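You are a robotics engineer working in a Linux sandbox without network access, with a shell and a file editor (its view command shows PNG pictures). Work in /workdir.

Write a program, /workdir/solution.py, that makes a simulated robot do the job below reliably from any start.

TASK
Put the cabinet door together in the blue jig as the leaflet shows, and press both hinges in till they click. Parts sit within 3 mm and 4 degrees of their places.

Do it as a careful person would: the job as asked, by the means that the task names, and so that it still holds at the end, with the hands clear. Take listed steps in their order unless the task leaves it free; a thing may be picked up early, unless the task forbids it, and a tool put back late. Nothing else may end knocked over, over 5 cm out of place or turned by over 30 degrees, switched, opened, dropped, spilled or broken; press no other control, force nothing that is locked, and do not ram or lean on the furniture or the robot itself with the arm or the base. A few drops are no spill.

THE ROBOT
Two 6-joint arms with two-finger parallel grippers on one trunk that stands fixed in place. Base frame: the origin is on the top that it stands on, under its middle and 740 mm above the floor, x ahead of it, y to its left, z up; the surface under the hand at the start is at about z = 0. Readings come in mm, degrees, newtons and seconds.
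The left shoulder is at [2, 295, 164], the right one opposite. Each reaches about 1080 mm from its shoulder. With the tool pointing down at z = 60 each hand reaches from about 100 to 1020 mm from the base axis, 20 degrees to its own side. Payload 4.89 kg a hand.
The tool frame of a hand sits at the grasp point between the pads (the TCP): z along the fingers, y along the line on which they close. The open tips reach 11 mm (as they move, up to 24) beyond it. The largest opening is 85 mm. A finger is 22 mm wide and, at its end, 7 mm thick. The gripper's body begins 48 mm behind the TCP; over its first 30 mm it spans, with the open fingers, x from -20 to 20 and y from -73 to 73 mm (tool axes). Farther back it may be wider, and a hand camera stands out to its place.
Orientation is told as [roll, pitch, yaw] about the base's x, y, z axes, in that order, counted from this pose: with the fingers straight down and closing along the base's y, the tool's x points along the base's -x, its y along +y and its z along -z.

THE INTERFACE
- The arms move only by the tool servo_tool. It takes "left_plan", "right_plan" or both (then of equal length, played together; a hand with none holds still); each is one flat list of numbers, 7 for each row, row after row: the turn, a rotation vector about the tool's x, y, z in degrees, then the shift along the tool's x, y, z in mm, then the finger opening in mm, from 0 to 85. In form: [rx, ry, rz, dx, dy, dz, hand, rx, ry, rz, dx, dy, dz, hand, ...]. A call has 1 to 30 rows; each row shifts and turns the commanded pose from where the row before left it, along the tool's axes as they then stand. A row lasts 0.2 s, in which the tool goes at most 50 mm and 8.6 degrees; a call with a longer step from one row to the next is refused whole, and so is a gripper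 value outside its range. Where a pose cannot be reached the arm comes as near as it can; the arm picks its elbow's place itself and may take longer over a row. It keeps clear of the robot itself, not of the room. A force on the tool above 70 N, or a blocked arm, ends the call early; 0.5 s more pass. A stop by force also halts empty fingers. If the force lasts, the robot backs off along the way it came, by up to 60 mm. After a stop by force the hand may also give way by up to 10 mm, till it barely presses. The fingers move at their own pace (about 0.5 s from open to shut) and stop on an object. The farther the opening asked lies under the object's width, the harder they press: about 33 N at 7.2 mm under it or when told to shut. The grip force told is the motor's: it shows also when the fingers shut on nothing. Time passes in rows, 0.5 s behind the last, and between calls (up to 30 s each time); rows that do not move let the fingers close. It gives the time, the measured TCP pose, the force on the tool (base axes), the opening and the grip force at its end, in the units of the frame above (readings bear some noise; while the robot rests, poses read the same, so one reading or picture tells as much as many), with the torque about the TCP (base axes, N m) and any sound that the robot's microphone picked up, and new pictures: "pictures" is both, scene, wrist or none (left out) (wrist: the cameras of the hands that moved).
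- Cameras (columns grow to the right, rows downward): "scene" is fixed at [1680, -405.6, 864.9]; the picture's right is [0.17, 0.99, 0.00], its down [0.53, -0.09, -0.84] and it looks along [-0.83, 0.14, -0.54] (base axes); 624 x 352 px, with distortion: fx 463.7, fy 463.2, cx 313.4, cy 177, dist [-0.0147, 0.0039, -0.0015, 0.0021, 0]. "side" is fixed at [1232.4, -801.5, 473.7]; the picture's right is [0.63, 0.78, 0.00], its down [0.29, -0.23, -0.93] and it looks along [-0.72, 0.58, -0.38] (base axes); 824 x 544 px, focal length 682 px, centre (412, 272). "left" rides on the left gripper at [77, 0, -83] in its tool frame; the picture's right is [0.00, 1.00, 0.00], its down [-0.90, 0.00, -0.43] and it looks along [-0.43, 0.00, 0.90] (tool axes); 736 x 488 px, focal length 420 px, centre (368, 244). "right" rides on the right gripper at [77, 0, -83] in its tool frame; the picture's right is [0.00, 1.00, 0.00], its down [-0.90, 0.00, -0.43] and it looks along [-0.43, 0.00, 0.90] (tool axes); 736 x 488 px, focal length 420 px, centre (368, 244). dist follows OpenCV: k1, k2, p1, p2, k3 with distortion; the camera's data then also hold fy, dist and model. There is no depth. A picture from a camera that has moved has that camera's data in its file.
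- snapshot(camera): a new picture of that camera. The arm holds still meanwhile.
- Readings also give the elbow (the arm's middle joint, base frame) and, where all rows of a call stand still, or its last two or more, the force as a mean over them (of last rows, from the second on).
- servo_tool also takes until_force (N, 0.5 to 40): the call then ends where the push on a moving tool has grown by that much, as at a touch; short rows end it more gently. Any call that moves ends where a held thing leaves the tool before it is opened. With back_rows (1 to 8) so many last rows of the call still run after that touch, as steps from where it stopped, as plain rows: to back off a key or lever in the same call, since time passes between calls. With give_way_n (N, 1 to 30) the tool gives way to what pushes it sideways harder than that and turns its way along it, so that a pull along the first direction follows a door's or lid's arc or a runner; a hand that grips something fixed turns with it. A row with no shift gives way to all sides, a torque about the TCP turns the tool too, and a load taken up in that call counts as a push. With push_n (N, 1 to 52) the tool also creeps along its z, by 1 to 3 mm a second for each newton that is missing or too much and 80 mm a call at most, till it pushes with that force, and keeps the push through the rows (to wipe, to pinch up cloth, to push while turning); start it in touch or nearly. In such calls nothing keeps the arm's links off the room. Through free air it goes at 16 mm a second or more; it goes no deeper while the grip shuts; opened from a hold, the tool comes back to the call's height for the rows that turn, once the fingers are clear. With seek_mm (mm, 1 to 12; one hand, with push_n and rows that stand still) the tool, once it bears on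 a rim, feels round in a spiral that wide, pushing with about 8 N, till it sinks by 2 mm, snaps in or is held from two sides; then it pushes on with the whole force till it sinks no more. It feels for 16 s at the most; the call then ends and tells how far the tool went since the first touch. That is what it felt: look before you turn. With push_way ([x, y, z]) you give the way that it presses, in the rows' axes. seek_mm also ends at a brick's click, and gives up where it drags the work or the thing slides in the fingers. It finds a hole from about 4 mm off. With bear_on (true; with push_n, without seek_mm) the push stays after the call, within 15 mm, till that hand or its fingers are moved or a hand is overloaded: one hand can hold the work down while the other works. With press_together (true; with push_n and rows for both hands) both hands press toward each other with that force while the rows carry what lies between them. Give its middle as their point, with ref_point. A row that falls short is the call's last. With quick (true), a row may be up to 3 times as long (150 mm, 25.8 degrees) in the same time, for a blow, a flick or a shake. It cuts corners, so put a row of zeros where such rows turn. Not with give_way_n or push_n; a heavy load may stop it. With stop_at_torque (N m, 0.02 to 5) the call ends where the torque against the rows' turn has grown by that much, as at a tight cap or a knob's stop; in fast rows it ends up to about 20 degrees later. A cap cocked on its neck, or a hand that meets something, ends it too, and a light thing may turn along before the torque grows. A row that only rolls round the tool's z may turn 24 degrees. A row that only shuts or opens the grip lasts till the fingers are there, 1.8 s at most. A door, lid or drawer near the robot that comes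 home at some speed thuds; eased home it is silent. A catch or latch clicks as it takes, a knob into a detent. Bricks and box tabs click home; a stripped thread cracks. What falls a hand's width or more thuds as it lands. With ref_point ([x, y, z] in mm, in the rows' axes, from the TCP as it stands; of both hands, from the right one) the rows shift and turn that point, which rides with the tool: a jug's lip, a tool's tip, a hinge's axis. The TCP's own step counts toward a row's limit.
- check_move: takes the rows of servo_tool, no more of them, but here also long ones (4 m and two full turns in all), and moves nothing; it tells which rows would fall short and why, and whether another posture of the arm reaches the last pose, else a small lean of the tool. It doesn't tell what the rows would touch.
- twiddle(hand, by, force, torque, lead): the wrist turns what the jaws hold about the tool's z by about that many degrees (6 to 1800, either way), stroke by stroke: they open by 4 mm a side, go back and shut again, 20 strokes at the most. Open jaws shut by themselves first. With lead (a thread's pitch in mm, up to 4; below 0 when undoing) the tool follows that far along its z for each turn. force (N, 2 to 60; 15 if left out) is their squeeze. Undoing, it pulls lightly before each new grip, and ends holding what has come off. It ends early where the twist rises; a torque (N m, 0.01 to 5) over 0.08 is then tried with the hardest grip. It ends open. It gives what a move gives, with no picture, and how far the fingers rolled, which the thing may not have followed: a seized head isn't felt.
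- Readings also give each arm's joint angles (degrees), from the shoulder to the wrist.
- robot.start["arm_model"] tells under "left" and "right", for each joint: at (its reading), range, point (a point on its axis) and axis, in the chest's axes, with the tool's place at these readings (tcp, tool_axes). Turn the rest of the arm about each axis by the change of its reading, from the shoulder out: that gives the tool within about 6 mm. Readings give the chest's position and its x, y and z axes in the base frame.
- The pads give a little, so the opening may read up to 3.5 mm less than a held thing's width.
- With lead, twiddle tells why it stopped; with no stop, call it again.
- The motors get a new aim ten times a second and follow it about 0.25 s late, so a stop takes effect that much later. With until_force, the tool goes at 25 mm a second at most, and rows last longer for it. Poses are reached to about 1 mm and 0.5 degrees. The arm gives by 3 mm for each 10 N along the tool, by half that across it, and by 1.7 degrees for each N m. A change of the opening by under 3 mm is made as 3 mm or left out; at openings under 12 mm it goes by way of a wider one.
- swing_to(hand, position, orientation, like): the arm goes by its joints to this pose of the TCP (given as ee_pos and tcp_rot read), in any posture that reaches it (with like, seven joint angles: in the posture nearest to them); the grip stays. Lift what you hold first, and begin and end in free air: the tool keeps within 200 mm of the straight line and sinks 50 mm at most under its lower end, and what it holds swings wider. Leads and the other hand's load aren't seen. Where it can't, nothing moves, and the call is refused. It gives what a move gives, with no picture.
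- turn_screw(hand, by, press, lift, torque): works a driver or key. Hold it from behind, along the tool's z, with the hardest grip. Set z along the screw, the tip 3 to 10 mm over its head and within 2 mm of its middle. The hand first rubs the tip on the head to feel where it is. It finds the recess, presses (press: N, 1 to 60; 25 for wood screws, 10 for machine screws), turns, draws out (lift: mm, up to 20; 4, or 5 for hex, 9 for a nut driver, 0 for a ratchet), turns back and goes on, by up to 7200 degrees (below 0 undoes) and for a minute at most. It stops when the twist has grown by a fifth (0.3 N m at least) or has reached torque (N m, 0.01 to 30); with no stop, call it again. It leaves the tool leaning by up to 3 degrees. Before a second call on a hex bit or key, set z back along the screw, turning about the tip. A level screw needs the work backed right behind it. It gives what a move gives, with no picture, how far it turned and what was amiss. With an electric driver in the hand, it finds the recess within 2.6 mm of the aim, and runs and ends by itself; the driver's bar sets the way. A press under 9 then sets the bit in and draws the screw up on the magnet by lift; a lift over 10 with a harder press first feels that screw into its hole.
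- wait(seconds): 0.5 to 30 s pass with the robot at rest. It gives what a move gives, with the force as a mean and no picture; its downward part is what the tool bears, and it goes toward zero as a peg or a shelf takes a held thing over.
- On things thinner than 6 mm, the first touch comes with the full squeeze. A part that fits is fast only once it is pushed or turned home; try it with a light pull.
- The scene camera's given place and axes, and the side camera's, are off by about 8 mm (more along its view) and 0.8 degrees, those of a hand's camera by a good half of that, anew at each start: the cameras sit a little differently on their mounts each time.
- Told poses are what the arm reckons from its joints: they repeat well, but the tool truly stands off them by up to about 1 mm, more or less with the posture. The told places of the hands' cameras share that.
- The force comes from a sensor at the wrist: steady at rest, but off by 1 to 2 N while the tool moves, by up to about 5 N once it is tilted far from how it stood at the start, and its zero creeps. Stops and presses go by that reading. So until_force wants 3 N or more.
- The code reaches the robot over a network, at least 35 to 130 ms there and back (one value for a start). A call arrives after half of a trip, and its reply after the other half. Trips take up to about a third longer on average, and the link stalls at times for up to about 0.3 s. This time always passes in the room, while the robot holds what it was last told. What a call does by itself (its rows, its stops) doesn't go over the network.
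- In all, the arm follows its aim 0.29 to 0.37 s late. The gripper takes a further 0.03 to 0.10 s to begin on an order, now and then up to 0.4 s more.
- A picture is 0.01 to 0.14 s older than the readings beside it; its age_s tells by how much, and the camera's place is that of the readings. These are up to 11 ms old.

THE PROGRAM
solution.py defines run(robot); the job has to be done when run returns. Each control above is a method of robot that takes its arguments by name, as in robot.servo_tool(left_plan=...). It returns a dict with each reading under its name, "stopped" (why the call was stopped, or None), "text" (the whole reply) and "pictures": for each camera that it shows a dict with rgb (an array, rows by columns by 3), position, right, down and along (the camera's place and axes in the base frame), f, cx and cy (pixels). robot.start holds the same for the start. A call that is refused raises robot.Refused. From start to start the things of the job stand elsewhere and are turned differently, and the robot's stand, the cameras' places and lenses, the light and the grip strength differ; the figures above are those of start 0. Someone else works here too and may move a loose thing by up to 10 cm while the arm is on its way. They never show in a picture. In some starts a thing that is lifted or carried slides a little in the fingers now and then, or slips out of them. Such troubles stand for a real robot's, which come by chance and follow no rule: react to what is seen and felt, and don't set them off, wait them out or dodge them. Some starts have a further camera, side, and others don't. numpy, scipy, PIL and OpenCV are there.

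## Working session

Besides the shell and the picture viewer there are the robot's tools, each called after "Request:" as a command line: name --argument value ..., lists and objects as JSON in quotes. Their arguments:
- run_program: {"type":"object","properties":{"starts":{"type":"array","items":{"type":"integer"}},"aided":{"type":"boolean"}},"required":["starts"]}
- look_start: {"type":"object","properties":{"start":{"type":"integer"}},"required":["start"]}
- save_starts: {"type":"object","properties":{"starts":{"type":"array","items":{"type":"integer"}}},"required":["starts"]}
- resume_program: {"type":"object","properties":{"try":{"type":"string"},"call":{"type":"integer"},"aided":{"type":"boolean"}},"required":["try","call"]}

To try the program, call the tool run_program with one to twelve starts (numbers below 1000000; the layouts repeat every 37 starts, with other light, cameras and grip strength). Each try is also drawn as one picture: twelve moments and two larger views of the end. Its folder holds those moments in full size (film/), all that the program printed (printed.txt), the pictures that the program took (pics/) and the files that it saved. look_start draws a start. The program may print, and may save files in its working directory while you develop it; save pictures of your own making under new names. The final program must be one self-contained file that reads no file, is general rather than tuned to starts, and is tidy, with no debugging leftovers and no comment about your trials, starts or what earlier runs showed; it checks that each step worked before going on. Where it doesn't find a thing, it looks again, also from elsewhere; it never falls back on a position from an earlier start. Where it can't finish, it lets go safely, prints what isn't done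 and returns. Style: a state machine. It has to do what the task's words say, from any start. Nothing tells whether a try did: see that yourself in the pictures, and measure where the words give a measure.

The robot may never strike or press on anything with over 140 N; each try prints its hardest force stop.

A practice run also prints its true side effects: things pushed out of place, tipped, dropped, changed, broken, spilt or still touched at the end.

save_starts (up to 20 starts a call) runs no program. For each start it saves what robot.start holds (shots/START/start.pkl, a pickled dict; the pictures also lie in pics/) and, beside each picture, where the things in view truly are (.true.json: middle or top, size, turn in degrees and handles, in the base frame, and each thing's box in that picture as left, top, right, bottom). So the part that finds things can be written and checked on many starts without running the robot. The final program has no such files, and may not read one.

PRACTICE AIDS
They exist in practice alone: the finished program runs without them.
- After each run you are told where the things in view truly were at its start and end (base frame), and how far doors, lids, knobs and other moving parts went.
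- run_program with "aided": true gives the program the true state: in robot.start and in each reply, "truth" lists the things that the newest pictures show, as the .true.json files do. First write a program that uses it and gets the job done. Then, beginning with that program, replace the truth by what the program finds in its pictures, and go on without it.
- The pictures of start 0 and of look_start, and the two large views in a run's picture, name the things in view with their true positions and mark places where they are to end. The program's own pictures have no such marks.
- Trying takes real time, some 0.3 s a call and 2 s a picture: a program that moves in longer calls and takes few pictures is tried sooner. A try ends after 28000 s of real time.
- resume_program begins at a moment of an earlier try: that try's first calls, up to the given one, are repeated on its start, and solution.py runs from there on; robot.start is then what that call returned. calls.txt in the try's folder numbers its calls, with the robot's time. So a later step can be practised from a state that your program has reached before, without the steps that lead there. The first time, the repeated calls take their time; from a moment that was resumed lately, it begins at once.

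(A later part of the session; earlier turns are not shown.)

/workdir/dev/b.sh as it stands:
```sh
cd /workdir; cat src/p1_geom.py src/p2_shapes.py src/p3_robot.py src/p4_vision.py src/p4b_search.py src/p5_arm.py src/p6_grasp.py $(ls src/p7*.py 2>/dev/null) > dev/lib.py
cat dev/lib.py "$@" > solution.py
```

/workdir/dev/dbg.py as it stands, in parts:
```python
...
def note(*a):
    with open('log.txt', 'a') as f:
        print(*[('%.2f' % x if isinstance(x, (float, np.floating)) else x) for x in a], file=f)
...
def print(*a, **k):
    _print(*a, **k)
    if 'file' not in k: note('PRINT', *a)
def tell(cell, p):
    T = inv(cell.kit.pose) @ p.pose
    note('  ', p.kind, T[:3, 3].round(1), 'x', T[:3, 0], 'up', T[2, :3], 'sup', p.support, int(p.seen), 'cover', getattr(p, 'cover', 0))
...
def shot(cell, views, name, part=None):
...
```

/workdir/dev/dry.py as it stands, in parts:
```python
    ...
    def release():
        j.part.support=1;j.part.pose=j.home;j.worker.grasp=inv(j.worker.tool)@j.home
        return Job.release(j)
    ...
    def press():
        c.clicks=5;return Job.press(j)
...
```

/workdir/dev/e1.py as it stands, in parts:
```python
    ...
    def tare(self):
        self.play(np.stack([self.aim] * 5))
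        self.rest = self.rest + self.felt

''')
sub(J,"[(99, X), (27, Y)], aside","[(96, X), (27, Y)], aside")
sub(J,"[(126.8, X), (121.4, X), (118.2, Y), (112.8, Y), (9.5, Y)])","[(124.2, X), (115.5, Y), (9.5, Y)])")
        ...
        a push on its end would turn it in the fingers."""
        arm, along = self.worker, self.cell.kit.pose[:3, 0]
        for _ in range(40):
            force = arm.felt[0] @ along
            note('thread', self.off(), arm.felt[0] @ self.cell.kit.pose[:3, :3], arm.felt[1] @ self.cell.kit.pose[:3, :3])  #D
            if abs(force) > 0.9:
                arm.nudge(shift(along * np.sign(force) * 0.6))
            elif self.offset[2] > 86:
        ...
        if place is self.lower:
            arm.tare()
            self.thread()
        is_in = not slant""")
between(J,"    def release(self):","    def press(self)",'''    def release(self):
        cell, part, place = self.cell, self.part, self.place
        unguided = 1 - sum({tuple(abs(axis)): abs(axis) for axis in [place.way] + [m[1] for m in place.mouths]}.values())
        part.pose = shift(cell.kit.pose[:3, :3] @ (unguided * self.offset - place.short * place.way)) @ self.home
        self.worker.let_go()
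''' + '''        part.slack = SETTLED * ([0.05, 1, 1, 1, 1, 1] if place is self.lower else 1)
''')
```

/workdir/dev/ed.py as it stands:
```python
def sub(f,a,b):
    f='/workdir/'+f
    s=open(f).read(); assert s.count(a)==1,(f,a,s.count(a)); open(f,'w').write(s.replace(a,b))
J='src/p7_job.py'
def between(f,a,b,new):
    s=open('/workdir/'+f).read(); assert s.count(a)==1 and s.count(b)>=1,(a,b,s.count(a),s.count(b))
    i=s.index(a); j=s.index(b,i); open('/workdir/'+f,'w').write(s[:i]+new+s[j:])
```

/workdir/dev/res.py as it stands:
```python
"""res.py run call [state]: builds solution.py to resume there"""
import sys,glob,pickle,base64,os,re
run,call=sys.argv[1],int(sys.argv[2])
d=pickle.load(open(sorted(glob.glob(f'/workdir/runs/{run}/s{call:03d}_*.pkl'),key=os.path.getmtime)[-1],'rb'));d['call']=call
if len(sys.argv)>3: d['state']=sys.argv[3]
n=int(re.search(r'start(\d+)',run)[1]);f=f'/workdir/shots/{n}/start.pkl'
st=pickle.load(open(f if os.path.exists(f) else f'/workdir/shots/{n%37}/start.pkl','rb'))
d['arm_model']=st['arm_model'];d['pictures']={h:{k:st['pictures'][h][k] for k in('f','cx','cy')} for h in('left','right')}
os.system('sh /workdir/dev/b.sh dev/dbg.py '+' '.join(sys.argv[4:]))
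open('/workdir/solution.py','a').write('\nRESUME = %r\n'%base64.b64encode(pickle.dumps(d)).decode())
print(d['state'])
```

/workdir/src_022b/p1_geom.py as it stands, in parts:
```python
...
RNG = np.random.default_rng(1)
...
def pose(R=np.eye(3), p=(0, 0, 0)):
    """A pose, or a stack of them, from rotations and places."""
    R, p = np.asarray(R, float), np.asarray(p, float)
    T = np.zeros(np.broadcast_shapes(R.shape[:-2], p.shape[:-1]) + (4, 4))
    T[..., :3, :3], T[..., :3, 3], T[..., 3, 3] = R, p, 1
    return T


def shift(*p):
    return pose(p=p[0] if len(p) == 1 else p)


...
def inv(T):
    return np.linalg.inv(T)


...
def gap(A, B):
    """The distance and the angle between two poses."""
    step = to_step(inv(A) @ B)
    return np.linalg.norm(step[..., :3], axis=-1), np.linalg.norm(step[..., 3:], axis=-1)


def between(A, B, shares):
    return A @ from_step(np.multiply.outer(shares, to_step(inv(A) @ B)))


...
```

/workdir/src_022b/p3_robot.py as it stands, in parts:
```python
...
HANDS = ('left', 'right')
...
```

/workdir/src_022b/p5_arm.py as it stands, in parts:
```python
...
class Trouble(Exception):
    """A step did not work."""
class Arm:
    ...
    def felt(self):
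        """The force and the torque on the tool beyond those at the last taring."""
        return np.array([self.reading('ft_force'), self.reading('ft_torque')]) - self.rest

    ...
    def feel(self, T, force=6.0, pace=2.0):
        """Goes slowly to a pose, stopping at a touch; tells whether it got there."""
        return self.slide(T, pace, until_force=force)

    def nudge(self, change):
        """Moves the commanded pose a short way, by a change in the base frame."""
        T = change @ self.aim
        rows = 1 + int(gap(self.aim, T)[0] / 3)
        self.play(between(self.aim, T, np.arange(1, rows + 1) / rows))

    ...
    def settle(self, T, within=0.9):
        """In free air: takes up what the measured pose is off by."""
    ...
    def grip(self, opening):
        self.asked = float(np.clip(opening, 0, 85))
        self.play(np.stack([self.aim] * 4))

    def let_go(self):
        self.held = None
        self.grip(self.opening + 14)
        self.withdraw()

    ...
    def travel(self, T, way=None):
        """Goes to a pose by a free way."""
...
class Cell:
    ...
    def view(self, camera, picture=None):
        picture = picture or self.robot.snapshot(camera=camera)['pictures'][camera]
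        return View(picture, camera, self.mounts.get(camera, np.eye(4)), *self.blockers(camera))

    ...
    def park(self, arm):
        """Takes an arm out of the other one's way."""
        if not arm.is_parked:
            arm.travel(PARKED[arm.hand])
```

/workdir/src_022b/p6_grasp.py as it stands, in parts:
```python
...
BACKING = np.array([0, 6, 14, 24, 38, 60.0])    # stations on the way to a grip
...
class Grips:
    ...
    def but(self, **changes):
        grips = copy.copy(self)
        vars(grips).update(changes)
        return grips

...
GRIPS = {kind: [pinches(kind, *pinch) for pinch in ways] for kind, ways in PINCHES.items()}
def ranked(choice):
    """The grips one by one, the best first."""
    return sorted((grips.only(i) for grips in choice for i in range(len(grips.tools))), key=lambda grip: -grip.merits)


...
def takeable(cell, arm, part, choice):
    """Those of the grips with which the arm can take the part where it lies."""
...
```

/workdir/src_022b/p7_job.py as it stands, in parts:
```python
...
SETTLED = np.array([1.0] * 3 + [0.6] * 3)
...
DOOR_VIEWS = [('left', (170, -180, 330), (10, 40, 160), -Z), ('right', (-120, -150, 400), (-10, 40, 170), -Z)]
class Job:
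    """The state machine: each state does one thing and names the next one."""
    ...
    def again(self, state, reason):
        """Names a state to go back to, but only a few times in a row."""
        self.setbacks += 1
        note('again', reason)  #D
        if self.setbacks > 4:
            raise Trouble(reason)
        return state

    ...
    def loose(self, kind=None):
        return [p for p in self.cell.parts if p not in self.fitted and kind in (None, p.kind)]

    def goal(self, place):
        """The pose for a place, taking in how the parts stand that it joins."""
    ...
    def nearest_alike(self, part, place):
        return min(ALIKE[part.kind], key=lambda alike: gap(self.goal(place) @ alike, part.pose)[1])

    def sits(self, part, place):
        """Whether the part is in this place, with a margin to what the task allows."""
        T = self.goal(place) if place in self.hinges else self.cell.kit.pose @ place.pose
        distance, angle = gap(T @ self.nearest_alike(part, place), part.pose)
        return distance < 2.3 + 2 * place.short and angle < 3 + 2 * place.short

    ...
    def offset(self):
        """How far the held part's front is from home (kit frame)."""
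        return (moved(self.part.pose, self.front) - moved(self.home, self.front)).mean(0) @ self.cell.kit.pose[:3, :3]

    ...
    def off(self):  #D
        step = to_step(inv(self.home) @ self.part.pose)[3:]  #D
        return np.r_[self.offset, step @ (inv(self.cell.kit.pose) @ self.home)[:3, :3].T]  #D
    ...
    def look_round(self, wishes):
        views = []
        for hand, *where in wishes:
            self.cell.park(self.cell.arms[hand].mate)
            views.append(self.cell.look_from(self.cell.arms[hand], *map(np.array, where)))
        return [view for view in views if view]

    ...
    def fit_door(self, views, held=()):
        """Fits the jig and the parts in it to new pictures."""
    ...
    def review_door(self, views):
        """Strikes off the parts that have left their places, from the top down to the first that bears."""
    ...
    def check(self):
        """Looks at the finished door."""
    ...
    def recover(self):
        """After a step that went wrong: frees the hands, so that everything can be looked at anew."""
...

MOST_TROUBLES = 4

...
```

```bash
cd /workdir/dev && python3 - <<'EOF'
s=open('e1.py').read()
s=s[:s.index('between(J,"    def release(self):"')]
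s+='''
between(J,"    def release(self):","    def press(self)",\'\'\'    def release(self):
        """Lets go of the part, and looks whether it stays."""
        cell, part, place = self.cell, self.part, self.place
        unguided = ~np.any([place.way, *(axis for _, axis in place.mouths)], 0)
        part.pose = shift(cell.kit.pose[:3, :3] @ (unguided * self.offset - place.short * place.way)) @ self.goal(place)
        part.slack, place.part = SETTLED, part if place is self.target else None
        self.alike = np.eye(4)  #D
        self.worker.let_go()
        views = [cell.view(hand) for hand in HANDS]
        self.fit_door(views, [] if place.part else [part])
        note('released', self.off(), part.support)  #D
        shot(self.cell, views, 'released', self.part)  #D
        if part.support < 0.5 or not self.sits(part, place):
            raise Trouble(f'the {part.kind} has not stayed in its place')
        cell.park(self.watcher)
        return self.choose if place.part or self.in_doubt or not self.target else self.locate

\'\'\')
between(J,"    def check(self):","    def recover(self)",\'\'\'    def check(self):
        """Looks at the finished door."""
        views = self.look_round(DOOR_VIEWS)
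        self.review_door(views)
        shot(self.cell, views, 'check')  #D
        [tell(self.cell, p) for p in self.cell.parts]  #D
        if self.loose():
            raise Trouble('the door is not as it should be')
        if abs(self.top_offset) > 1.5:
            return self.again(self.centre, 'the bored stile stands off the middle')
        return None

    def centre(self):
        """Slides the bored stile along the tenons to the middle of the door."""
        cell, arm, stile = self.cell, self.worker, self.upper.part
        cell.park(self.watcher)
        grips = ranked(takeable(cell, arm, stile, GRIPS[stile.kind][:1]))
        if not grips:
            raise Trouble('the fingers do not get at the bored stile')
        tool, change = stile.pose @ grips[0].tools, shift(-self.top_offset * cell.kit.pose[:3, 0])
        arm.grip(grips[0].openings)
        arm.travel(tool @ shift(0, 0, -BACKING[-1]))
        if arm.feel(tool, 8, 3):
            arm.settle(tool)
            arm.grip(0)
            arm.nudge(change)
            note('centred', self.top_offset, arm.felt[0])  #D
            self.move_top(change)
        arm.let_go()
        return self.check

\'\'\')
sub(J,"    def move_top(self, change):",\'\'\'    @property
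    def top_offset(self):
        """How far the bored stile stands along the jig from its place."""
        return (inv(self.cell.kit.pose) @ self.upper.part.pose)[0, 3]

    def move_top(self, change):\'\'\')
sub(J,"""        cell, part, takings = self.cell, self.part, {}
""","""        cell, part, takings = self.cell, self.part, {}
        self.plans[part] += 1
        whim = 0.25 * max(self.plans[part] - 2, 0)      # so that a grip that fails isn't picked for ever
        choice = [grips.but(merits=RNG.normal(grips.merits, whim)) for grips in GRIPS[part.kind]]
""")
sub(J,"takings[arm] = takeable(cell, arm, part, GRIPS[part.kind])","takings[arm] = takeable(cell, arm, part, choice)")
sub(J,"self.setbacks, self.in_doubt = 0, True","self.plans, self.setbacks, self.in_doubt = collections.Counter(), 0, True")
sub('src/p1_geom.py',"import contextlib\\n","import collections\\nimport contextlib\\n")
sub(J,"""            if not place.part:
                print(f'Not done""","""            if not (place.part and self.sits(place.part, place, 3)):
                print(f'Not done""")
between(J,"    def sits(self, part, place):","    @property\\n    def home",\'\'\'    def sits(self, part, place, within=2.3):
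        """Whether the part is in this place, by default with a margin to what the task allows."""
        T = self.goal(place) if place in self.hinges else self.cell.kit.pose @ place.pose
        distance, angle = gap(T @ self.nearest_alike(part, place), part.pose)
        return distance < within + 2 * place.short and angle < 1.3 * within + 2 * place.short

\'\'\')
'''
open('e1.py','w').write(s)
EOF
python3 e1.py && cd .. && sh dev/b.sh dev/dbg.py && python3 -c "import solution" && cat dev/dry.py
```

```text
"""dry run of the whole job on the kinematic fake: dry.py start..."""
from data import *
import fake
def layout(s):
    fs=sorted(glob.glob(f'/workdir/runs/*_start{s}/s*_choose.pkl'),key=lambda f:(-int(f.split('/')[3][:3]),f))
    fs=[f for f in fs if not any(i is not None for i in pickle.load(open(f,'rb'))['fitted'])]
    if fs:
        d=pickle.load(open(fs[0],'rb'));return [Thing('kit',d['kit'])]+[Thing(*p) for p in d['parts']]
    V,kit,_,_=calibrated(s)
    return [kit]+[Thing(*p) for p in pickle.load(open('/workdir/dev/parts.pkl','rb'))[s]]
def dry(s,things,verbose=False):
    j=job_from(s%37 if s%37<27 else 0,things);c=j.cell;j.in_doubt=False
    S.CALLS=[0];S.dump=lambda *a:0;log=[]
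    def note(*a):
        if a[0]=='plan': log.append(f'{j.part.kind}:{a[1][0]}:{a[2]}:{a[3]:.1f}')
        if a[0] in('again',): log.append(str(a))
        if verbose: print(*a)
    S.note=note
    st=c.robot.servo_tool
    def servo(**kw):
        r=st(**kw)
        for h in HANDS:
            if h+'_plan' in kw and kw[h+'_plan'][-1]==0: r[h+'_opening']=(j.grip.width-.5) if c.arms[h].held is None else c.arms[h].width
        return r
    c.robot.servo_tool=servo
    j.is_there=lambda *a:True
    j.fit_door=lambda *a:None
    j.review_door=lambda *a:None
    def locate():
        assert len(c.look_at(j.worker,j.part,2))==2 or log.append('FEWVIEWS') or 1
        return j.plan
    j.locate=locate
    def measure(count,focus=None,ahead=()):
        with j.worker.supposed(j.worker.tool,*ahead):
            if not c.look_at(j.watcher,j.part,count,focus,0.1): log.append('NOVIEW')
    j.measure=measure
    def release():
        j.part.support=1;j.part.pose=j.home;j.worker.grasp=inv(j.worker.tool)@j.home
        return Job.release(j)
    j.release=release
    def press():
        c.clicks=5;return Job.press(j)
    j.press=press
    def survey():
        if log: raise KeyError
        return j.choose
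    j.survey=survey
    t=time.time()
    try: j.run()
    except KeyError: log.append('GAVE UP')
    print(s,'%.0fs cpu, %.0fs robot'%(time.time()-t,c.readings['time_s']),' '.join(log),flush=True)
if __name__=='__main__':
    for s in map(int,sys.argv[1:]): dry(s,layout(s))
```

```bash
cd /workdir && cat > dev/stop.py <<'EOF'
_rel = Job.choose
def _stop(self):
    return None if self.fitted else _rel(self)
_stop.__name__ = 'choose'
Job.choose = _stop
EOF
python3 dev/res.py 022_start26 110 insert dev/stop.py; cd dev; (OMP_NUM_THREADS=1 python3 dry.py 0 1 2 3 4 5 6 8 13 16 19 23 25 26 > dry.log 2>&1 &)
```

```text
insert
```

Request:
resume_program --try "022_start26" --call 110

```text
start 26: the program ran to its end; ended at 456 s after 56 calls; force stops 0; side effects: none; picture: runs/023_start26/film.png
truly, at the start (base frame, mm): plain stile middle [610.0, -181.0, 41.0], turned 135.0 degrees; tenoned rail middle [792.0, -463.0, 22.0], turned -171.0 degrees; tenoned rail middle [698.0, -405.0, 28.0], turned -65.0 degrees; door panel middle [332.0, -42.0, 74.0], turned 135.0 degrees; bored stile middle [657.0, -134.0, 41.0], turned -45.0 degrees; press-in hinge middle [340.0, 162.0, 14.0], turned 156.0 degrees; press-in hinge middle [390.0, 19.0, 29.0], turned 174.0 degrees; door jig middle [520.0, -272.0, 119.0], turned 135.0 degrees; door kit board middle [569.0, -223.0, 17.0], turned 135.0 degrees; door leaflet middle [621.0, -685.0, 133.0], turned 129.0 degrees
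truly, at the end (base frame, mm): plain stile middle [542.0, -251.0, 53.0], turned -45.0 degrees; tenoned rail middle [792.0, -463.0, 22.0], turned -171.0 degrees; tenoned rail middle [698.0, -405.0, 28.0], turned -65.0 degrees; door panel middle [332.0, -42.0, 74.0], turned 135.0 degrees; bored stile middle [657.0, -134.0, 41.0], turned -45.0 degrees; press-in hinge middle [340.0, 162.0, 14.0], turned 156.0 degrees; press-in hinge middle [390.0, 19.0, 29.0], turned 174.0 degrees; door jig middle [520.0, -272.0, 119.0], turned 135.0 degrees; carton leaflet middle [332.0, -722.0, 133.0], turned -45.0 degrees
Not done: a rail is not in its place.
Not done: a rail is not in its place.
Not done: a panel is not in its place.
Not done: a bored stile is not in its place.
Not done: a hinge is not in its place.
Not done: a hinge is not in its place.
```

```bash
cd /workdir && grep -v hardest runs/023_start26/log.txt | cut -c1-170
```

```text
STATE once 356.10 110
STATE insert 356.10 110
steered [ -0.08  -1.32 105.53  -0.04   0.1   -0.17]
thread [ -0.08  -1.32 105.53  -0.04   0.1   -0.17] [0. 0. 0.] [ 0. -0. -0.]
thread [ -0.01  -1.25 104.73  -0.04   0.1   -0.17] [-0.14 -0.    0.5 ] [ 0.01 -0.02 -0.  ]
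thread [ -0.22  -1.46 104.13  -0.04   0.1   -0.17] [ 0.14 -0.    0.4 ] [0.01 0.02 0.  ]
thread [ -0.01  -1.25 102.43  -0.04   0.1   -0.17] [ 0.07 -0.35  0.7 ] [0.05 0.01 0.01]
thread [ -0.01  -1.39 101.93  -0.04   0.1   -0.17] [ 0.14 -0.28  0.8 ] [ 0.04  0.01 -0.  ]
thread [ -0.15  -1.53 101.03  -0.04   0.1   -0.17] [ 0.35 -0.07  1.1 ] [0.01 0.04 0.  ]
thread [-0.22 -1.46 99.73 -0.04  0.1  -0.17] [-0.42  0.57  1.3 ] [-0.07 -0.06  0.02]
thread [-0.08 -1.32 98.93 -0.04  0.1  -0.17] [-0.49  0.92  1.4 ] [-0.13 -0.07  0.01]
thread [-0.08 -1.46 97.83 -0.04  0.1  -0.17] [-0.49  0.92  0.9 ] [-0.12 -0.08  0.01]
thread [-0.01 -1.25 96.63 -0.04  0.1  -0.17] [-0.49  1.2   1.1 ] [-0.16 -0.08  0.01]
thread [-0.22 -1.18 96.03 -0.04  0.1  -0.17] [-0.28  0.14  1.4 ] [-0.02 -0.05  0.01]
thread [-0.36 -1.18 94.73 -0.04  0.1  -0.17] [-0.92  0.49  0.8 ] [-0.06 -0.14  0.01]
thread [-0.36 -1.18 94.63 -0.04  0.1  -0.17] [-0.78  0.49  0.8 ] [-0.06 -0.11  0.01]
thread [-0.15 -1.25 94.03 -0.04  0.1  -0.17] [-0.71  0.99  0.6 ] [-0.13 -0.11  0.01]
thread [-0.15 -1.1  93.03 -0.04  0.1  -0.17] [-0.64  0.78  0.6 ] [-0.11 -0.11  0.01]
thread [-0.11 -1.1  92.64 -0.04  0.2  -0.17] [0.5  0.64 1.1 ] [-0.1   0.03  0.02]
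thread [-0.24 -1.32 91.54 -0.04  0.4  -0.17] [2.48 0.78 2.8 ] [-0.13  0.18  0.02]
thread [-0.24 -1.32 91.54 -0.04  0.4  -0.17] [2.62 0.78 2.5 ] [-0.13  0.18  0.02]
thread [ 0.16 -1.17 90.63 -0.04  0.   -0.17] [0.42 1.13 0.  ] [-0.16 -0.01  0.01]
thread [ 0.3  -1.31 90.03 -0.04  0.   -0.17] [0.28 1.13 0.  ] [-0.15 -0.01  0.  ]
thread [ 0.2  -0.75 88.84 -0.04  0.1  -0.17] [0.14 0.85 0.3 ] [-0.11  0.    0.02]
thread [ 0.2  -1.03 88.03 -0.04  0.1  -0.17] [-0.21  0.78  0.7 ] [-0.1  -0.04  0.02]
thread [ 0.34 -0.89 87.03 -0.04  0.1  -0.17] [0.   0.71 0.7 ] [-0.1   0.    0.02]
thread [ 0.2  -0.75 85.74 -0.04  0.1  -0.17] [0.   0.42 0.5 ] [-0.07  0.    0.01]
lead [ 0.13 -0.94 60.93 -0.04  0.1  -0.17] [0.5  0.07 0.7 ] [-0.01  0.08  0.  ] 0.01
lead [ 0.26 -0.79 36.94 -0.04  0.1  -0.17] [0.14 0.42 0.  ] [-0.06  0.    0.02] -0.02
lead [ 0.29 -0.15 30.84 -0.04  0.   -0.17] [2.48 0.49 2.  ] [-0.11  0.02  0.03] -0.31
lead [ 0.43 -0.15 29.24 -0.04  0.   -0.17] [1.06 0.35 1.  ] [-0.04  0.08  0.  ] -0.06
lead [ 0.15 -0.15 27.44 -0.04  0.   -0.17] [0.14 1.13 1.  ] [-0.16  0.01  0.01] -0.01
lead [ 0.36  0.07 26.14 -0.04  0.   -0.17] [0.21 0.78 1.1 ] [-0.12  0.04  0.01] 0.01
lead [ 0.05  0.1  24.14  0.06  0.1  -0.17] [0.   0.85 1.3 ] [-0.08  0.01  0.02] 0.01
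lead [ 0.26 -0.07 22.64 -0.04  0.1  -0.17] [0.21 0.64 1.1 ] [-0.08  0.04  0.03] 0.01
lead [ 0.19 -0.   21.94 -0.04  0.1  -0.17] [-0.35  0.64  1.2 ] [-0.08 -0.06 -0.  ] -0.01
lead [ 0.19  0.28 20.14 -0.04  0.1  -0.17] [0.21 0.64 0.9 ] [-0.06  0.02  0.03] -0.01
lead [ 0.33  0.14 18.54 -0.04  0.1  -0.17] [0.35 0.64 0.8 ] [-0.1   0.06  0.01] 0.01
lead [ 0.28  0.11  4.03  0.06  0.   -0.17] [1.06 0.64 1.2 ] [-0.03  0.03 -0.06] -0.11
lead [ 0.07 -0.06  2.24 -0.04  0.   -0.17] [0.57 0.99 0.9 ] [-0.13  0.06  0.02] -0.01
lead [ 0.25  0.22  0.74 -0.04  0.1  -0.17] [0.5  0.78 1.4 ] [-0.11  0.06  0.02] -0.00
lead [ 0.35  0.22  0.34 -0.04  0.   -0.17] [0.43 0.99 2.  ] [-0.   -0.1   0.18] -0.15
lead [ 0.15  0.22  0.24 -0.04  0.2  -0.17] [0.43 0.85 1.9 ] [-0.13  0.45 -0.02] 0.40
lead [ 0.15  0.22  0.24 -0.04  0.2  -0.17] [1.06 1.2  5.  ] [-0.12  0.22  0.15] 0.08
STATE release 435.90 158
released [ 0.02 -0.12  0.74 -0.15 -0.05 -0.07] 0.91
STATE choose 448.50 164
PRINT Not done: a rail is not in its place.
PRINT Not done: a rail is not in its place.
PRINT Not done: a panel is not in its place.
PRINT Not done: a bored stile is not in its place.
PRINT Not done: a hinge is not in its place.
PRINT Not done: a hinge is not in its place.
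```

```bash
cd /workdir/dev && python3 - <<'EOF'
from ed import *
sub(J,"""        arm, along = self.worker, self.cell.kit.pose[:3, 0]
        for _ in range(40):""","""        arm, along = self.worker, self.cell.kit.pose[:3, 0]
        arm.nudge(shift(0, 0, 98.5 - self.offset[2]))
        arm.tare()
        for _ in range(40):""")
sub(J,"if abs(force) > 0.9:","if abs(force) > 1.1:")
sub(J,"np.sign(force) * 0.6","np.sign(force) * 0.7")
sub(J,"""            arm.tare()
            self.thread()""","""            self.thread()""")
sub(J,"[(96, X), (27, Y)], aside","[(96, X), (27, Y)], aside")
sub(J,"MOST_TROUBLES = 4","MOST_TROUBLES = 6")
EOF
sleep 240; cat dry.log
```

```text
0 35s cpu, 783s robot plain stile:r:line_up:4.3 rail:r:line_up:3.5 rail:r:line_up:2.7 rail:r:line_up:4.2 panel:r:line_up:4.6 bored stile:r:line_up:4.9 hinge:r:line_up:3.0 hinge:r:line_up:1.6
1 30s cpu, 781s robot plain stile:r:line_up:4.3 rail:r:line_up:3.8 rail:r:line_up:1.9 rail:r:line_up:4.2 panel:r:line_up:4.6 bored stile:r:line_up:4.9 hinge:r:line_up:2.5 hinge:r:line_up:1.9
2 36s cpu, 731s robot plain stile:r:line_up:4.3 rail:r:line_up:3.9 rail:r:line_up:2.3 panel:r:line_up:4.6 bored stile:r:line_up:4.9 hinge:r:line_up:2.6 hinge:l:lay_down:7.8 hinge:r:line_up:2.3
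3 40s cpu, 873s robot plain stile:r:line_up:4.3 rail:r:line_up:2.6 rail:r:line_up:4.2 rail:r:line_up:1.8 rail:r:line_up:4.2 panel:r:line_up:4.6 bored stile:r:line_up:4.9 hinge:r:line_up:2.6 hinge:r:lay_down:7.0 hinge:r:line_up:2.3
4 33s cpu, 741s robot plain stile:r:line_up:4.3 rail:r:line_up:2.5 rail:r:line_up:2.0 panel:r:line_up:4.6 bored stile:r:line_up:4.9 hinge:r:line_up:2.1 hinge:r:lay_down:7.5 hinge:r:line_up:2.3
5 31s cpu, 795s robot plain stile:r:line_up:4.3 rail:r:line_up:3.9 rail:r:line_up:2.4 rail:r:line_up:4.2 panel:r:line_up:4.6 bored stile:r:line_up:4.9 hinge:r:line_up:2.2 hinge:r:lay_down:6.3 hinge:r:line_up:2.3
6 30s cpu, 742s robot plain stile:r:line_up:4.3 rail:r:line_up:3.6 rail:r:line_up:2.5 panel:r:line_up:4.6 bored stile:r:line_up:4.9 hinge:r:line_up:2.3 hinge:r:lay_down:6.3 hinge:r:line_up:2.3
8 34s cpu, 782s robot plain stile:r:hand_over:5.3 rail:r:line_up:3.3 rail:r:line_up:2.5 panel:r:line_up:4.6 bored stile:r:line_up:4.7 hinge:r:line_up:2.1 hinge:l:lay_down:7.1 hinge:l:line_up:2.8
13 36s cpu, 728s robot rail:r:lay_down:9.9 plain stile:r:line_up:4.3 rail:r:line_up:3.3 rail:r:line_up:3.2 panel:r:line_up:4.6 bored stile:r:line_up:4.9 hinge:r:line_up:3.1 hinge:r:line_up:2.1
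16 26s cpu, 684s robot plain stile:r:line_up:4.3 rail:r:line_up:3.3 rail:r:line_up:2.5 panel:r:line_up:4.6 bored stile:r:line_up:4.9 hinge:r:line_up:2.6 hinge:l:line_up:1.6
19 29s cpu, 781s robot plain stile:r:line_up:4.3 rail:r:line_up:3.8 rail:l:line_up:2.4 rail:r:line_up:4.2 panel:r:line_up:4.6 bored stile:r:line_up:4.7 hinge:r:line_up:2.1 hinge:l:line_up:2.4
23 28s cpu, 750s robot plain stile:r:line_up:4.3 rail:r:line_up:3.8 rail:r:line_up:2.5 panel:r:line_up:4.6 bored stile:r:line_up:4.9 hinge:r:line_up:2.1 hinge:r:lay_down:7.2 hinge:r:line_up:2.3
25 29s cpu, 732s robot plain stile:r:line_up:4.3 rail:r:line_up:3.8 rail:r:line_up:2.5 panel:r:line_up:4.6 bored stile:r:line_up:4.9 hinge:r:line_up:2.1 hinge:r:lay_down:6.7 hinge:r:line_up:2.3
26 33s cpu, 762s robot plain stile:r:line_up:4.3 rail:r:line_up:3.6 rail:r:line_up:2.5 panel:r:line_up:4.6 bored stile:r:line_up:4.9 hinge:r:line_up:1.1 hinge:l:hand_over:3.7
```

```bash
cd /workdir && sh dev/b.sh dev/dbg.py && python3 -c "import solution"
```

```text
(no output)
```

Request:
run_program --starts '[3,8,2,4,5,7,9,10,11,12,14,15]'

```text
start 3: the program ran to its end; ended at 1274 s after 553 calls; force stops 0; side effects: none; picture: runs/024_start3/film.png
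truly, at the start (base frame, mm): plain stile middle [505.0, -145.0, 41.0], turned 136.0 degrees; tenoned rail middle [716.0, -427.0, 22.0], turned 80.0 degrees; tenoned rail middle [626.0, -311.0, 24.0], turned 53.0 degrees; door panel middle [226.0, -7.0, 74.0], turned 135.0 degrees; bored stile middle [551.0, -99.0, 41.0], turned -45.0 degrees; press-in hinge middle [358.0, 40.0, 29.0], turned -45.0 degrees; press-in hinge middle [220.0, 122.0, 24.0], turned 157.0 degrees; door jig middle [414.0, -237.0, 119.0], turned 135.0 degrees; door leaflet middle [473.0, -614.0, 133.0], turned 133.0 degrees; door kit board middle [463.0, -187.0, 17.0], turned 135.0 degrees
truly, at the end (base frame, mm): plain stile middle [435.0, -215.0, 53.0], turned -45.0 degrees; tenoned rail middle [349.0, -129.0, 134.0], turned -45.0 degrees; tenoned rail middle [521.0, -302.0, 134.0], turned 135.0 degrees; door panel middle [436.0, -216.0, 132.0], turned -45.0 degrees; bored stile middle [436.0, -216.0, 215.0], turned -45.0 degrees; press-in hinge middle [385.0, -146.0, 244.0], turned -45.0 degrees; press-in hinge middle [505.0, -267.0, 244.0], turned -45.0 degrees; door leaflet middle [473.0, -614.0, 133.0], turned 133.0 degrees; door jig middle [414.0, -237.0, 119.0], turned 135.0 degrees; carton leaflet middle [226.0, -687.0, 133.0], turned -45.0 degrees

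start 8: the program ran to its end; ended at 1310 s after 556 calls; force stops 0; side effects: none; picture: runs/024_start8/film.png
truly, at the start (base frame, mm): plain stile middle [427.0, 199.0, 10.0], turned 136.0 degrees; tenoned rail middle [776.0, -205.0, 22.0], turned 36.0 degrees; tenoned rail middle [864.0, -405.0, 18.0], turned 49.0 degrees; door panel middle [262.0, 28.0, 74.0], turned 135.0 degrees; bored stile middle [587.0, -64.0, 41.0], turned -45.0 degrees; press-in hinge middle [394.0, 76.0, 29.0], turned -45.0 degrees; press-in hinge middle [229.0, 193.0, 17.0], turned -106.0 degrees; door leaflet middle [548.0, -569.0, 133.0], turned 135.0 degrees; door jig middle [449.0, -201.0, 119.0], turned 135.0 degrees; door kit board middle [499.0, -152.0, 17.0], turned 135.0 degrees
truly, at the end (base frame, mm): plain stile middle [471.0, -180.0, 53.0], turned -45.0 degrees; tenoned rail middle [385.0, -94.0, 134.0], turned -45.0 degrees; tenoned rail middle [557.0, -266.0, 134.0], turned 135.0 degrees; door panel middle [470.0, -180.0, 132.0], turned -45.0 degrees; bored stile middle [471.0, -180.0, 215.0], turned -45.0 degrees; press-in hinge middle [421.0, -111.0, 244.0], turned -45.0 degrees; press-in hinge middle [541.0, -231.0, 244.0], turned -45.0 degrees; door leaflet middle [548.0, -569.0, 133.0], turned 135.0 degrees; carton leaflet middle [261.0, -651.0, 133.0], turned -45.0 degrees; door jig middle [449.0, -201.0, 119.0], turned 135.0 degrees
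carry: the rail slipped in the right hand

start 2: the program ran to its end; ended at 1077 s after 467 calls; force stops 0; side effects: none; picture: runs/024_start2/film.png
truly, at the start (base frame, mm): plain stile middle [504.0, -146.0, 41.0], turned 135.0 degrees; tenoned rail middle [731.0, -306.0, 36.0], turned -5.0 degrees; tenoned rail middle [821.0, -326.0, 22.0], turned 29.0 degrees; door panel middle [226.0, -7.0, 74.0], turned 135.0 degrees; bored stile middle [551.0, -99.0, 41.0], turned -45.0 degrees; press-in hinge middle [358.0, 40.0, 29.0], turned -45.0 degrees; press-in hinge middle [235.0, 197.0, 17.0], turned -128.0 degrees; door jig middle [414.0, -237.0, 119.0], turned 135.0 degrees; door leaflet middle [515.0, -642.0, 133.0], turned 131.0 degrees; door kit board middle [463.0, -187.0, 17.0], turned 135.0 degrees
truly, at the end (base frame, mm): plain stile middle [435.0, -216.0, 53.0], turned -45.0 degrees; tenoned rail middle [350.0, -131.0, 134.0], turned -45.0 degrees; tenoned rail middle [521.0, -302.0, 134.0], turned 135.0 degrees; door panel middle [435.0, -217.0, 132.0], turned -45.0 degrees; bored stile middle [435.0, -216.0, 215.0], turned -45.0 degrees; press-in hinge middle [384.0, -147.0, 244.0], turned -45.0 degrees; press-in hinge middle [504.0, -267.0, 244.0], turned -45.0 degrees; door leaflet middle [515.0, -642.0, 133.0], turned 131.0 degrees; door jig middle [414.0, -237.0, 119.0], turned 135.0 degrees; carton leaflet middle [225.0, -687.0, 133.0], turned -45.0 degrees

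start 4: the program ran to its end; ended at 1184 s after 505 calls; force stops 0; side effects: none; picture: runs/024_start4/film.png
truly, at the start (base frame, mm): plain stile middle [575.0, -146.0, 41.0], turned 135.0 degrees; tenoned rail middle [713.0, -444.0, 28.0], turned -96.0 degrees; tenoned rail middle [698.0, -350.0, 22.0], turned -22.0 degrees; door panel middle [297.0, -7.0, 74.0], turned 135.0 degrees; bored stile middle [622.0, -99.0, 41.0], turned -45.0 degrees; press-in hinge middle [429.0, 40.0, 29.0], turned -45.0 degrees; press-in hinge middle [221.0, -65.0, 24.0], turned 41.0 degrees; door leaflet middle [527.0, -591.0, 133.0], turned 140.0 degrees; carton leaflet middle [296.0, -687.0, 133.0], turned -45.0 degrees; door jig middle [484.0, -237.0, 119.0], turned 135.0 degrees; door kit board middle [534.0, -187.0, 17.0], turned 135.0 degrees
truly, at the end (base frame, mm): plain stile middle [506.0, -216.0, 53.0], turned -45.0 degrees; tenoned rail middle [592.0, -301.0, 134.0], turned 135.0 degrees; tenoned rail middle [420.0, -129.0, 134.0], turned -45.0 degrees; door panel middle [506.0, -215.0, 132.0], turned -45.0 degrees; bored stile middle [506.0, -215.0, 215.0], turned -45.0 degrees; press-in hinge middle [455.0, -146.0, 244.0], turned -45.0 degrees; press-in hinge middle [575.0, -266.0, 244.0], turned -45.0 degrees; door leaflet middle [527.0, -591.0, 133.0], turned 140.0 degrees; door jig middle [485.0, -237.0, 119.0], turned 135.0 degrees; carton leaflet middle [296.0, -687.0, 133.0], turned -45.0 degrees
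line_up: a part of the door has left its place

start 5: the program ran to its end; ended at 1146 s after 517 calls; force stops 0; side effects: none; picture: runs/024_start5/film.png
truly, at the start (base frame, mm): plain stile middle [653.0, -235.0, 41.0], turned 136.0 degrees; tenoned rail middle [784.0, -404.0, 22.0], turned -144.0 degrees; tenoned rail middle [794.0, -209.0, 19.0], turned 36.0 degrees; door panel middle [297.0, -7.0, 74.0], turned 135.0 degrees; bored stile middle [622.0, -99.0, 41.0], turned -45.0 degrees; press-in hinge middle [429.0, 40.0, 29.0], turned -45.0 degrees; press-in hinge middle [356.0, 159.0, 27.0], turned 38.0 degrees; door jig middle [484.0, -237.0, 119.0], turned 135.0 degrees; door kit board middle [534.0, -187.0, 17.0], turned 135.0 degrees; door leaflet middle [550.0, -610.0, 133.0], turned 134.0 degrees
truly, at the end (base frame, mm): plain stile middle [506.0, -216.0, 53.0], turned 135.0 degrees; tenoned rail middle [592.0, -301.0, 134.0], turned 135.0 degrees; tenoned rail middle [420.0, -129.0, 134.0], turned -45.0 degrees; door panel middle [506.0, -215.0, 132.0], turned 135.0 degrees; bored stile middle [506.0, -215.0, 215.0], turned -45.0 degrees; press-in hinge middle [455.0, -145.0, 244.0], turned -45.0 degrees; press-in hinge middle [575.0, -266.0, 244.0], turned -45.0 degrees; door leaflet middle [550.0, -610.0, 133.0], turned 134.0 degrees; door jig middle [484.0, -237.0, 119.0], turned 135.0 degrees; carton leaflet middle [296.0, -687.0, 133.0], turned -45.0 degrees

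start 7: the program ran to its end; ended at 1478 s after 618 calls; force stops 0; side effects: none; picture: runs/024_start7/film.png
truly, at the start (base frame, mm): plain stile middle [610.0, -181.0, 41.0], turned 135.0 degrees; tenoned rail middle [764.0, -451.0, 22.0], turned -80.0 degrees; tenoned rail middle [936.0, -410.0, 22.0], turned -29.0 degrees; door panel middle [332.0, -42.0, 74.0], turned 135.0 degrees; bored stile middle [657.0, -134.0, 41.0], turned -45.0 degrees; press-in hinge middle [524.0, 18.0, 27.0], turned -57.0 degrees; press-in hinge middle [307.0, 95.0, 21.0], turned -75.0 degrees; door leaflet middle [522.0, -581.0, 133.0], turned 139.0 degrees; door jig middle [520.0, -272.0, 119.0], turned 135.0 degrees; door kit board middle [569.0, -223.0, 17.0], turned 135.0 degrees; carton leaflet middle [332.0, -722.0, 133.0], turned -45.0 degrees
truly, at the end (base frame, mm): plain stile middle [541.0, -251.0, 53.0], turned 135.0 degrees; tenoned rail middle [627.0, -337.0, 134.0], turned 135.0 degrees; tenoned rail middle [455.0, -165.0, 134.0], turned -45.0 degrees; door panel middle [541.0, -251.0, 132.0], turned -45.0 degrees; bored stile middle [542.0, -252.0, 215.0], turned -45.0 degrees; press-in hinge middle [492.0, -183.0, 244.0], turned -45.0 degrees; press-in hinge middle [612.0, -303.0, 244.0], turned -45.0 degrees; door leaflet middle [522.0, -581.0, 133.0], turned 139.0 degrees; door jig middle [520.0, -272.0, 119.0], turned 135.0 degrees; carton leaflet middle [332.0, -722.0, 133.0], turned -45.0 degrees

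start 9: the program ran to its end; ended at 518 s after 223 calls; force stops 0; side effects: none; picture: runs/024_start9/film.png
truly, at the start (base frame, mm): plain stile middle [575.0, -146.0, 41.0], turned 135.0 degrees; tenoned rail middle [902.0, -414.0, 20.0], turned 169.0 degrees; tenoned rail middle [723.0, -388.0, 22.0], turned -103.0 degrees; door panel middle [297.0, -7.0, 74.0], turned 135.0 degrees; bored stile middle [622.0, -99.0, 41.0], turned -45.0 degrees; press-in hinge middle [429.0, 40.0, 29.0], turned -45.0 degrees; press-in hinge middle [395.0, 167.0, 27.0], turned 31.0 degrees; door leaflet middle [505.0, -557.0, 133.0], turned 138.0 degrees; door jig middle [484.0, -237.0, 119.0], turned 135.0 degrees; door kit board middle [534.0, -187.0, 17.0], turned 135.0 degrees
truly, at the end (base frame, mm): plain stile middle [506.0, -216.0, 53.0], turned -45.0 degrees; tenoned rail middle [419.0, -130.0, 134.0], turned -45.0 degrees; tenoned rail middle [656.0, -430.0, 22.0], turned -106.0 degrees; door panel middle [297.0, -7.0, 74.0], turned 135.0 degrees; bored stile middle [622.0, -99.0, 41.0], turned -45.0 degrees; press-in hinge middle [429.0, 40.0, 29.0], turned -45.0 degrees; press-in hinge middle [395.0, 167.0, 27.0], turned 31.0 degrees; door leaflet middle [505.0, -557.0, 133.0], turned 138.0 degrees; door jig middle [484.0, -237.0, 119.0], turned 135.0 degrees; door kit board middle [534.0, -187.0, 17.0], turned 135.0 degrees
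carry: the rail slipped in the right hand
carry: the rail slipped in the right hand
survey: no free way for the right arm
survey: no free way for the right arm
survey: no free way for the right arm
survey: no free way for the right arm
survey: no free way for the right arm
Not done: a rail is not in its place.
Not done: a panel is not in its place.
Not done: a bored stile is not in its place.
Not done: a hinge is not in its place.
Not done: a hinge is not in its place.

start 10: the program ran to its end; ended at 1043 s after 382 calls; force stops 0; side effects: none; picture: runs/024_start10/film.png
truly, at the start (base frame, mm): plain stile middle [641.0, -324.0, 41.0], turned -42.0 degrees; tenoned rail middle [730.0, -249.0, 22.0], turned -136.0 degrees; tenoned rail middle [842.0, -380.0, 22.0], turned -180.0 degrees; door panel middle [226.0, -7.0, 74.0], turned 135.0 degrees; bored stile middle [551.0, -99.0, 41.0], turned -45.0 degrees; press-in hinge middle [358.0, 40.0, 29.0], turned -45.0 degrees; press-in hinge middle [322.0, 203.0, 12.0], turned -131.0 degrees; door leaflet middle [501.0, -647.0, 133.0], turned 137.0 degrees; door jig middle [414.0, -237.0, 119.0], turned 135.0 degrees; door kit board middle [463.0, -187.0, 17.0], turned 135.0 degrees
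truly, at the end (base frame, mm): plain stile middle [435.0, -216.0, 53.0], turned -45.0 degrees; tenoned rail middle [730.0, -249.0, 22.0], turned -136.0 degrees; tenoned rail middle [349.0, -129.0, 134.0], turned -45.0 degrees; door panel middle [226.0, -7.0, 74.0], turned 135.0 degrees; bored stile middle [535.0, -79.0, 41.0], turned 133.0 degrees; press-in hinge middle [358.0, 40.0, 29.0], turned -45.0 degrees; press-in hinge middle [322.0, 203.0, 12.0], turned -131.0 degrees; door leaflet middle [501.0, -647.0, 133.0], turned 137.0 degrees; door jig middle [414.0, -237.0, 119.0], turned 135.0 degrees; carton leaflet middle [226.0, -687.0, 133.0], turned -45.0 degrees
plan: no grip is found for the rail
plan: no grip is found for the rail
plan: no grip is found for the rail
plan: no grip is found for the rail
plan: no grip is found for the rail
plan: no grip is found for the rail
plan: no grip is found for the rail
Not done: a rail is not in its place.
Not done: a panel is not in its place.
Not done: a bored stile is not in its place.
Not done: a hinge is not in its place.
Not done: a hinge is not in its place.

start 11: the program ran to its end; ended at 906 s after 338 calls; force stops 0; side effects: none; picture: runs/024_start11/film.png
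truly, at the start (base frame, mm): plain stile middle [646.0, -217.0, 41.0], turned 135.0 degrees; tenoned rail middle [984.0, -439.0, 22.0], turned -7.0 degrees; tenoned rail middle [756.0, -413.0, 22.0], turned -31.0 degrees; door panel middle [368.0, -78.0, 74.0], turned 135.0 degrees; bored stile middle [693.0, -170.0, 41.0], turned -45.0 degrees; press-in hinge middle [336.0, 71.0, 16.0], turned -30.0 degrees; press-in hinge middle [436.0, 33.0, 29.0], turned -45.0 degrees; door jig middle [555.0, -307.0, 119.0], turned 135.0 degrees; door kit board middle [605.0, -258.0, 17.0], turned 135.0 degrees
truly, at the end (base frame, mm): plain stile middle [577.0, -286.0, 53.0], turned -45.0 degrees; tenoned rail middle [984.0, -439.0, 22.0], turned -7.0 degrees; tenoned rail middle [663.0, -373.0, 134.0], turned 135.0 degrees; door panel middle [368.0, -78.0, 74.0], turned 135.0 degrees; bored stile middle [693.0, -170.0, 41.0], turned -45.0 degrees; press-in hinge middle [336.0, 71.0, 16.0], turned -30.0 degrees; press-in hinge middle [436.0, 33.0, 29.0], turned -45.0 degrees; door jig middle [555.0, -307.0, 119.0], turned 135.0 degrees; door leaflet middle [617.0, -663.0, 133.0], turned 137.0 degrees
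plan: no grip is found for the rail
plan: no grip is found for the rail
plan: no grip is found for the rail
plan: no grip is found for the rail
plan: no grip is found for the rail
plan: no grip is found for the rail
plan: no grip is found for the rail
Not done: a rail is not in its place.
Not done: a panel is not in its place.
Not done: a bored stile is not in its place.
Not done: a hinge is not in its place.
Not done: a hinge is not in its place.

start 12: the program ran to its end; ended at 938 s after 353 calls; force stops 0; side effects: none; picture: runs/024_start12/film.png
truly, at the start (base frame, mm): plain stile middle [575.0, -146.0, 41.0], turned 135.0 degrees; tenoned rail middle [842.0, -369.0, 36.0], turned -29.0 degrees; tenoned rail middle [723.0, -390.0, 22.0], turned -43.0 degrees; door panel middle [297.0, -7.0, 74.0], turned 135.0 degrees; bored stile middle [622.0, -99.0, 41.0], turned -45.0 degrees; press-in hinge middle [390.0, 19.0, 29.0], turned 117.0 degrees; press-in hinge middle [346.0, 176.0, 27.0], turned 59.0 degrees; door leaflet middle [560.0, -649.0, 133.0], turned 136.0 degrees; door jig middle [484.0, -237.0, 119.0], turned 135.0 degrees; door kit board middle [534.0, -187.0, 17.0], turned 135.0 degrees; carton leaflet middle [296.0, -687.0, 133.0], turned -45.0 degrees
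truly, at the end (base frame, mm): plain stile middle [506.0, -216.0, 53.0], turned -45.0 degrees; tenoned rail middle [420.0, -130.0, 134.0], turned -45.0 degrees; tenoned rail middle [636.0, -404.0, 22.0], turned -42.0 degrees; door panel middle [297.0, -7.0, 74.0], turned 135.0 degrees; bored stile middle [622.0, -99.0, 41.0], turned -45.0 degrees; press-in hinge middle [389.0, 19.0, 29.0], turned 117.0 degrees; press-in hinge middle [346.0, 176.0, 27.0], turned 59.0 degrees; door leaflet middle [560.0, -649.0, 133.0], turned 136.0 degrees; door jig middle [484.0, -237.0, 119.0], turned 135.0 degrees; carton leaflet middle [296.0, -687.0, 133.0], turned -45.0 degrees
plan: no grip is found for the rail
plan: no grip is found for the rail
plan: no grip is found for the rail
plan: no grip is found for the rail
plan: no grip is found for the rail
plan: no grip is found for the rail
plan: no grip is found for the rail
Not done: a rail is not in its place.
Not done: a panel is not in its place.
Not done: a bored stile is not in its place.
Not done: a hinge is not in its place.
Not done: a hinge is not in its place.

start 14: the program ran to its end; ended at 1520 s after 657 calls; force stops 0; side effects: none; picture: runs/024_start14/film.png
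truly, at the start (base frame, mm): plain stile middle [566.0, -231.0, 41.0], turned 132.0 degrees; tenoned rail middle [696.0, -407.0, 22.0], turned -151.0 degrees; tenoned rail middle [869.0, -444.0, 16.0], turned 68.0 degrees; door panel middle [226.0, -7.0, 74.0], turned 135.0 degrees; bored stile middle [551.0, -99.0, 41.0], turned -45.0 degrees; press-in hinge middle [238.0, 85.0, 29.0], turned -175.0 degrees; press-in hinge middle [252.0, 208.0, 15.0], turned -61.0 degrees; door leaflet middle [476.0, -620.0, 133.0], turned 137.0 degrees; door jig middle [414.0, -237.0, 119.0], turned 135.0 degrees; door kit board middle [463.0, -187.0, 17.0], turned 135.0 degrees
truly, at the end (base frame, mm): plain stile middle [435.0, -216.0, 53.0], turned -45.0 degrees; tenoned rail middle [349.0, -130.0, 134.0], turned -45.0 degrees; tenoned rail middle [521.0, -302.0, 134.0], turned 135.0 degrees; door panel middle [435.0, -215.0, 132.0], turned -45.0 degrees; bored stile middle [435.0, -215.0, 215.0], turned -45.0 degrees; press-in hinge middle [384.0, -146.0, 244.0], turned -45.0 degrees; press-in hinge middle [504.0, -266.0, 244.0], turned -45.0 degrees; door leaflet middle [476.0, -620.0, 133.0], turned 137.0 degrees; door jig middle [414.0, -237.0, 119.0], turned 135.0 degrees; carton leaflet middle [226.0, -687.0, 133.0], turned -45.0 degrees
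survey: the left arm did not get through: left hand out of reach, approached as far as the arm can
carry: the rail slipped in the right hand

start 15: the program ran to its end; ended at 967 s after 431 calls; force stops 0; side effects: none; picture: runs/024_start15/film.png
truly, at the start (base frame, mm): plain stile middle [548.0, -145.0, 41.0], turned -39.0 degrees; tenoned rail middle [721.0, -394.0, 22.0], turned -38.0 degrees; tenoned rail middle [867.0, -417.0, 22.0], turned 124.0 degrees; door panel middle [297.0, -7.0, 74.0], turned 135.0 degrees; bored stile middle [622.0, -99.0, 41.0], turned -45.0 degrees; press-in hinge middle [429.0, 40.0, 29.0], turned -45.0 degrees; press-in hinge middle [356.0, 149.0, 27.0], turned 71.0 degrees; door jig middle [484.0, -237.0, 119.0], turned 135.0 degrees; door kit board middle [534.0, -187.0, 17.0], turned 135.0 degrees; door leaflet middle [600.0, -644.0, 133.0], turned 139.0 degrees
truly, at the end (base frame, mm): plain stile middle [506.0, -216.0, 53.0], turned -45.0 degrees; tenoned rail middle [592.0, -302.0, 134.0], turned 135.0 degrees; tenoned rail middle [420.0, -129.0, 134.0], turned -45.0 degrees; door panel middle [507.0, -217.0, 132.0], turned -45.0 degrees; bored stile middle [506.0, -216.0, 215.0], turned -45.0 degrees; press-in hinge middle [456.0, -147.0, 244.0], turned -45.0 degrees; press-in hinge middle [575.0, -267.0, 244.0], turned -45.0 degrees; door jig middle [484.0, -237.0, 119.0], turned 135.0 degrees; carton leaflet middle [296.0, -687.0, 133.0], turned -45.0 degrees; door leaflet middle [600.0, -644.0, 133.0], turned 139.0 degrees
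```

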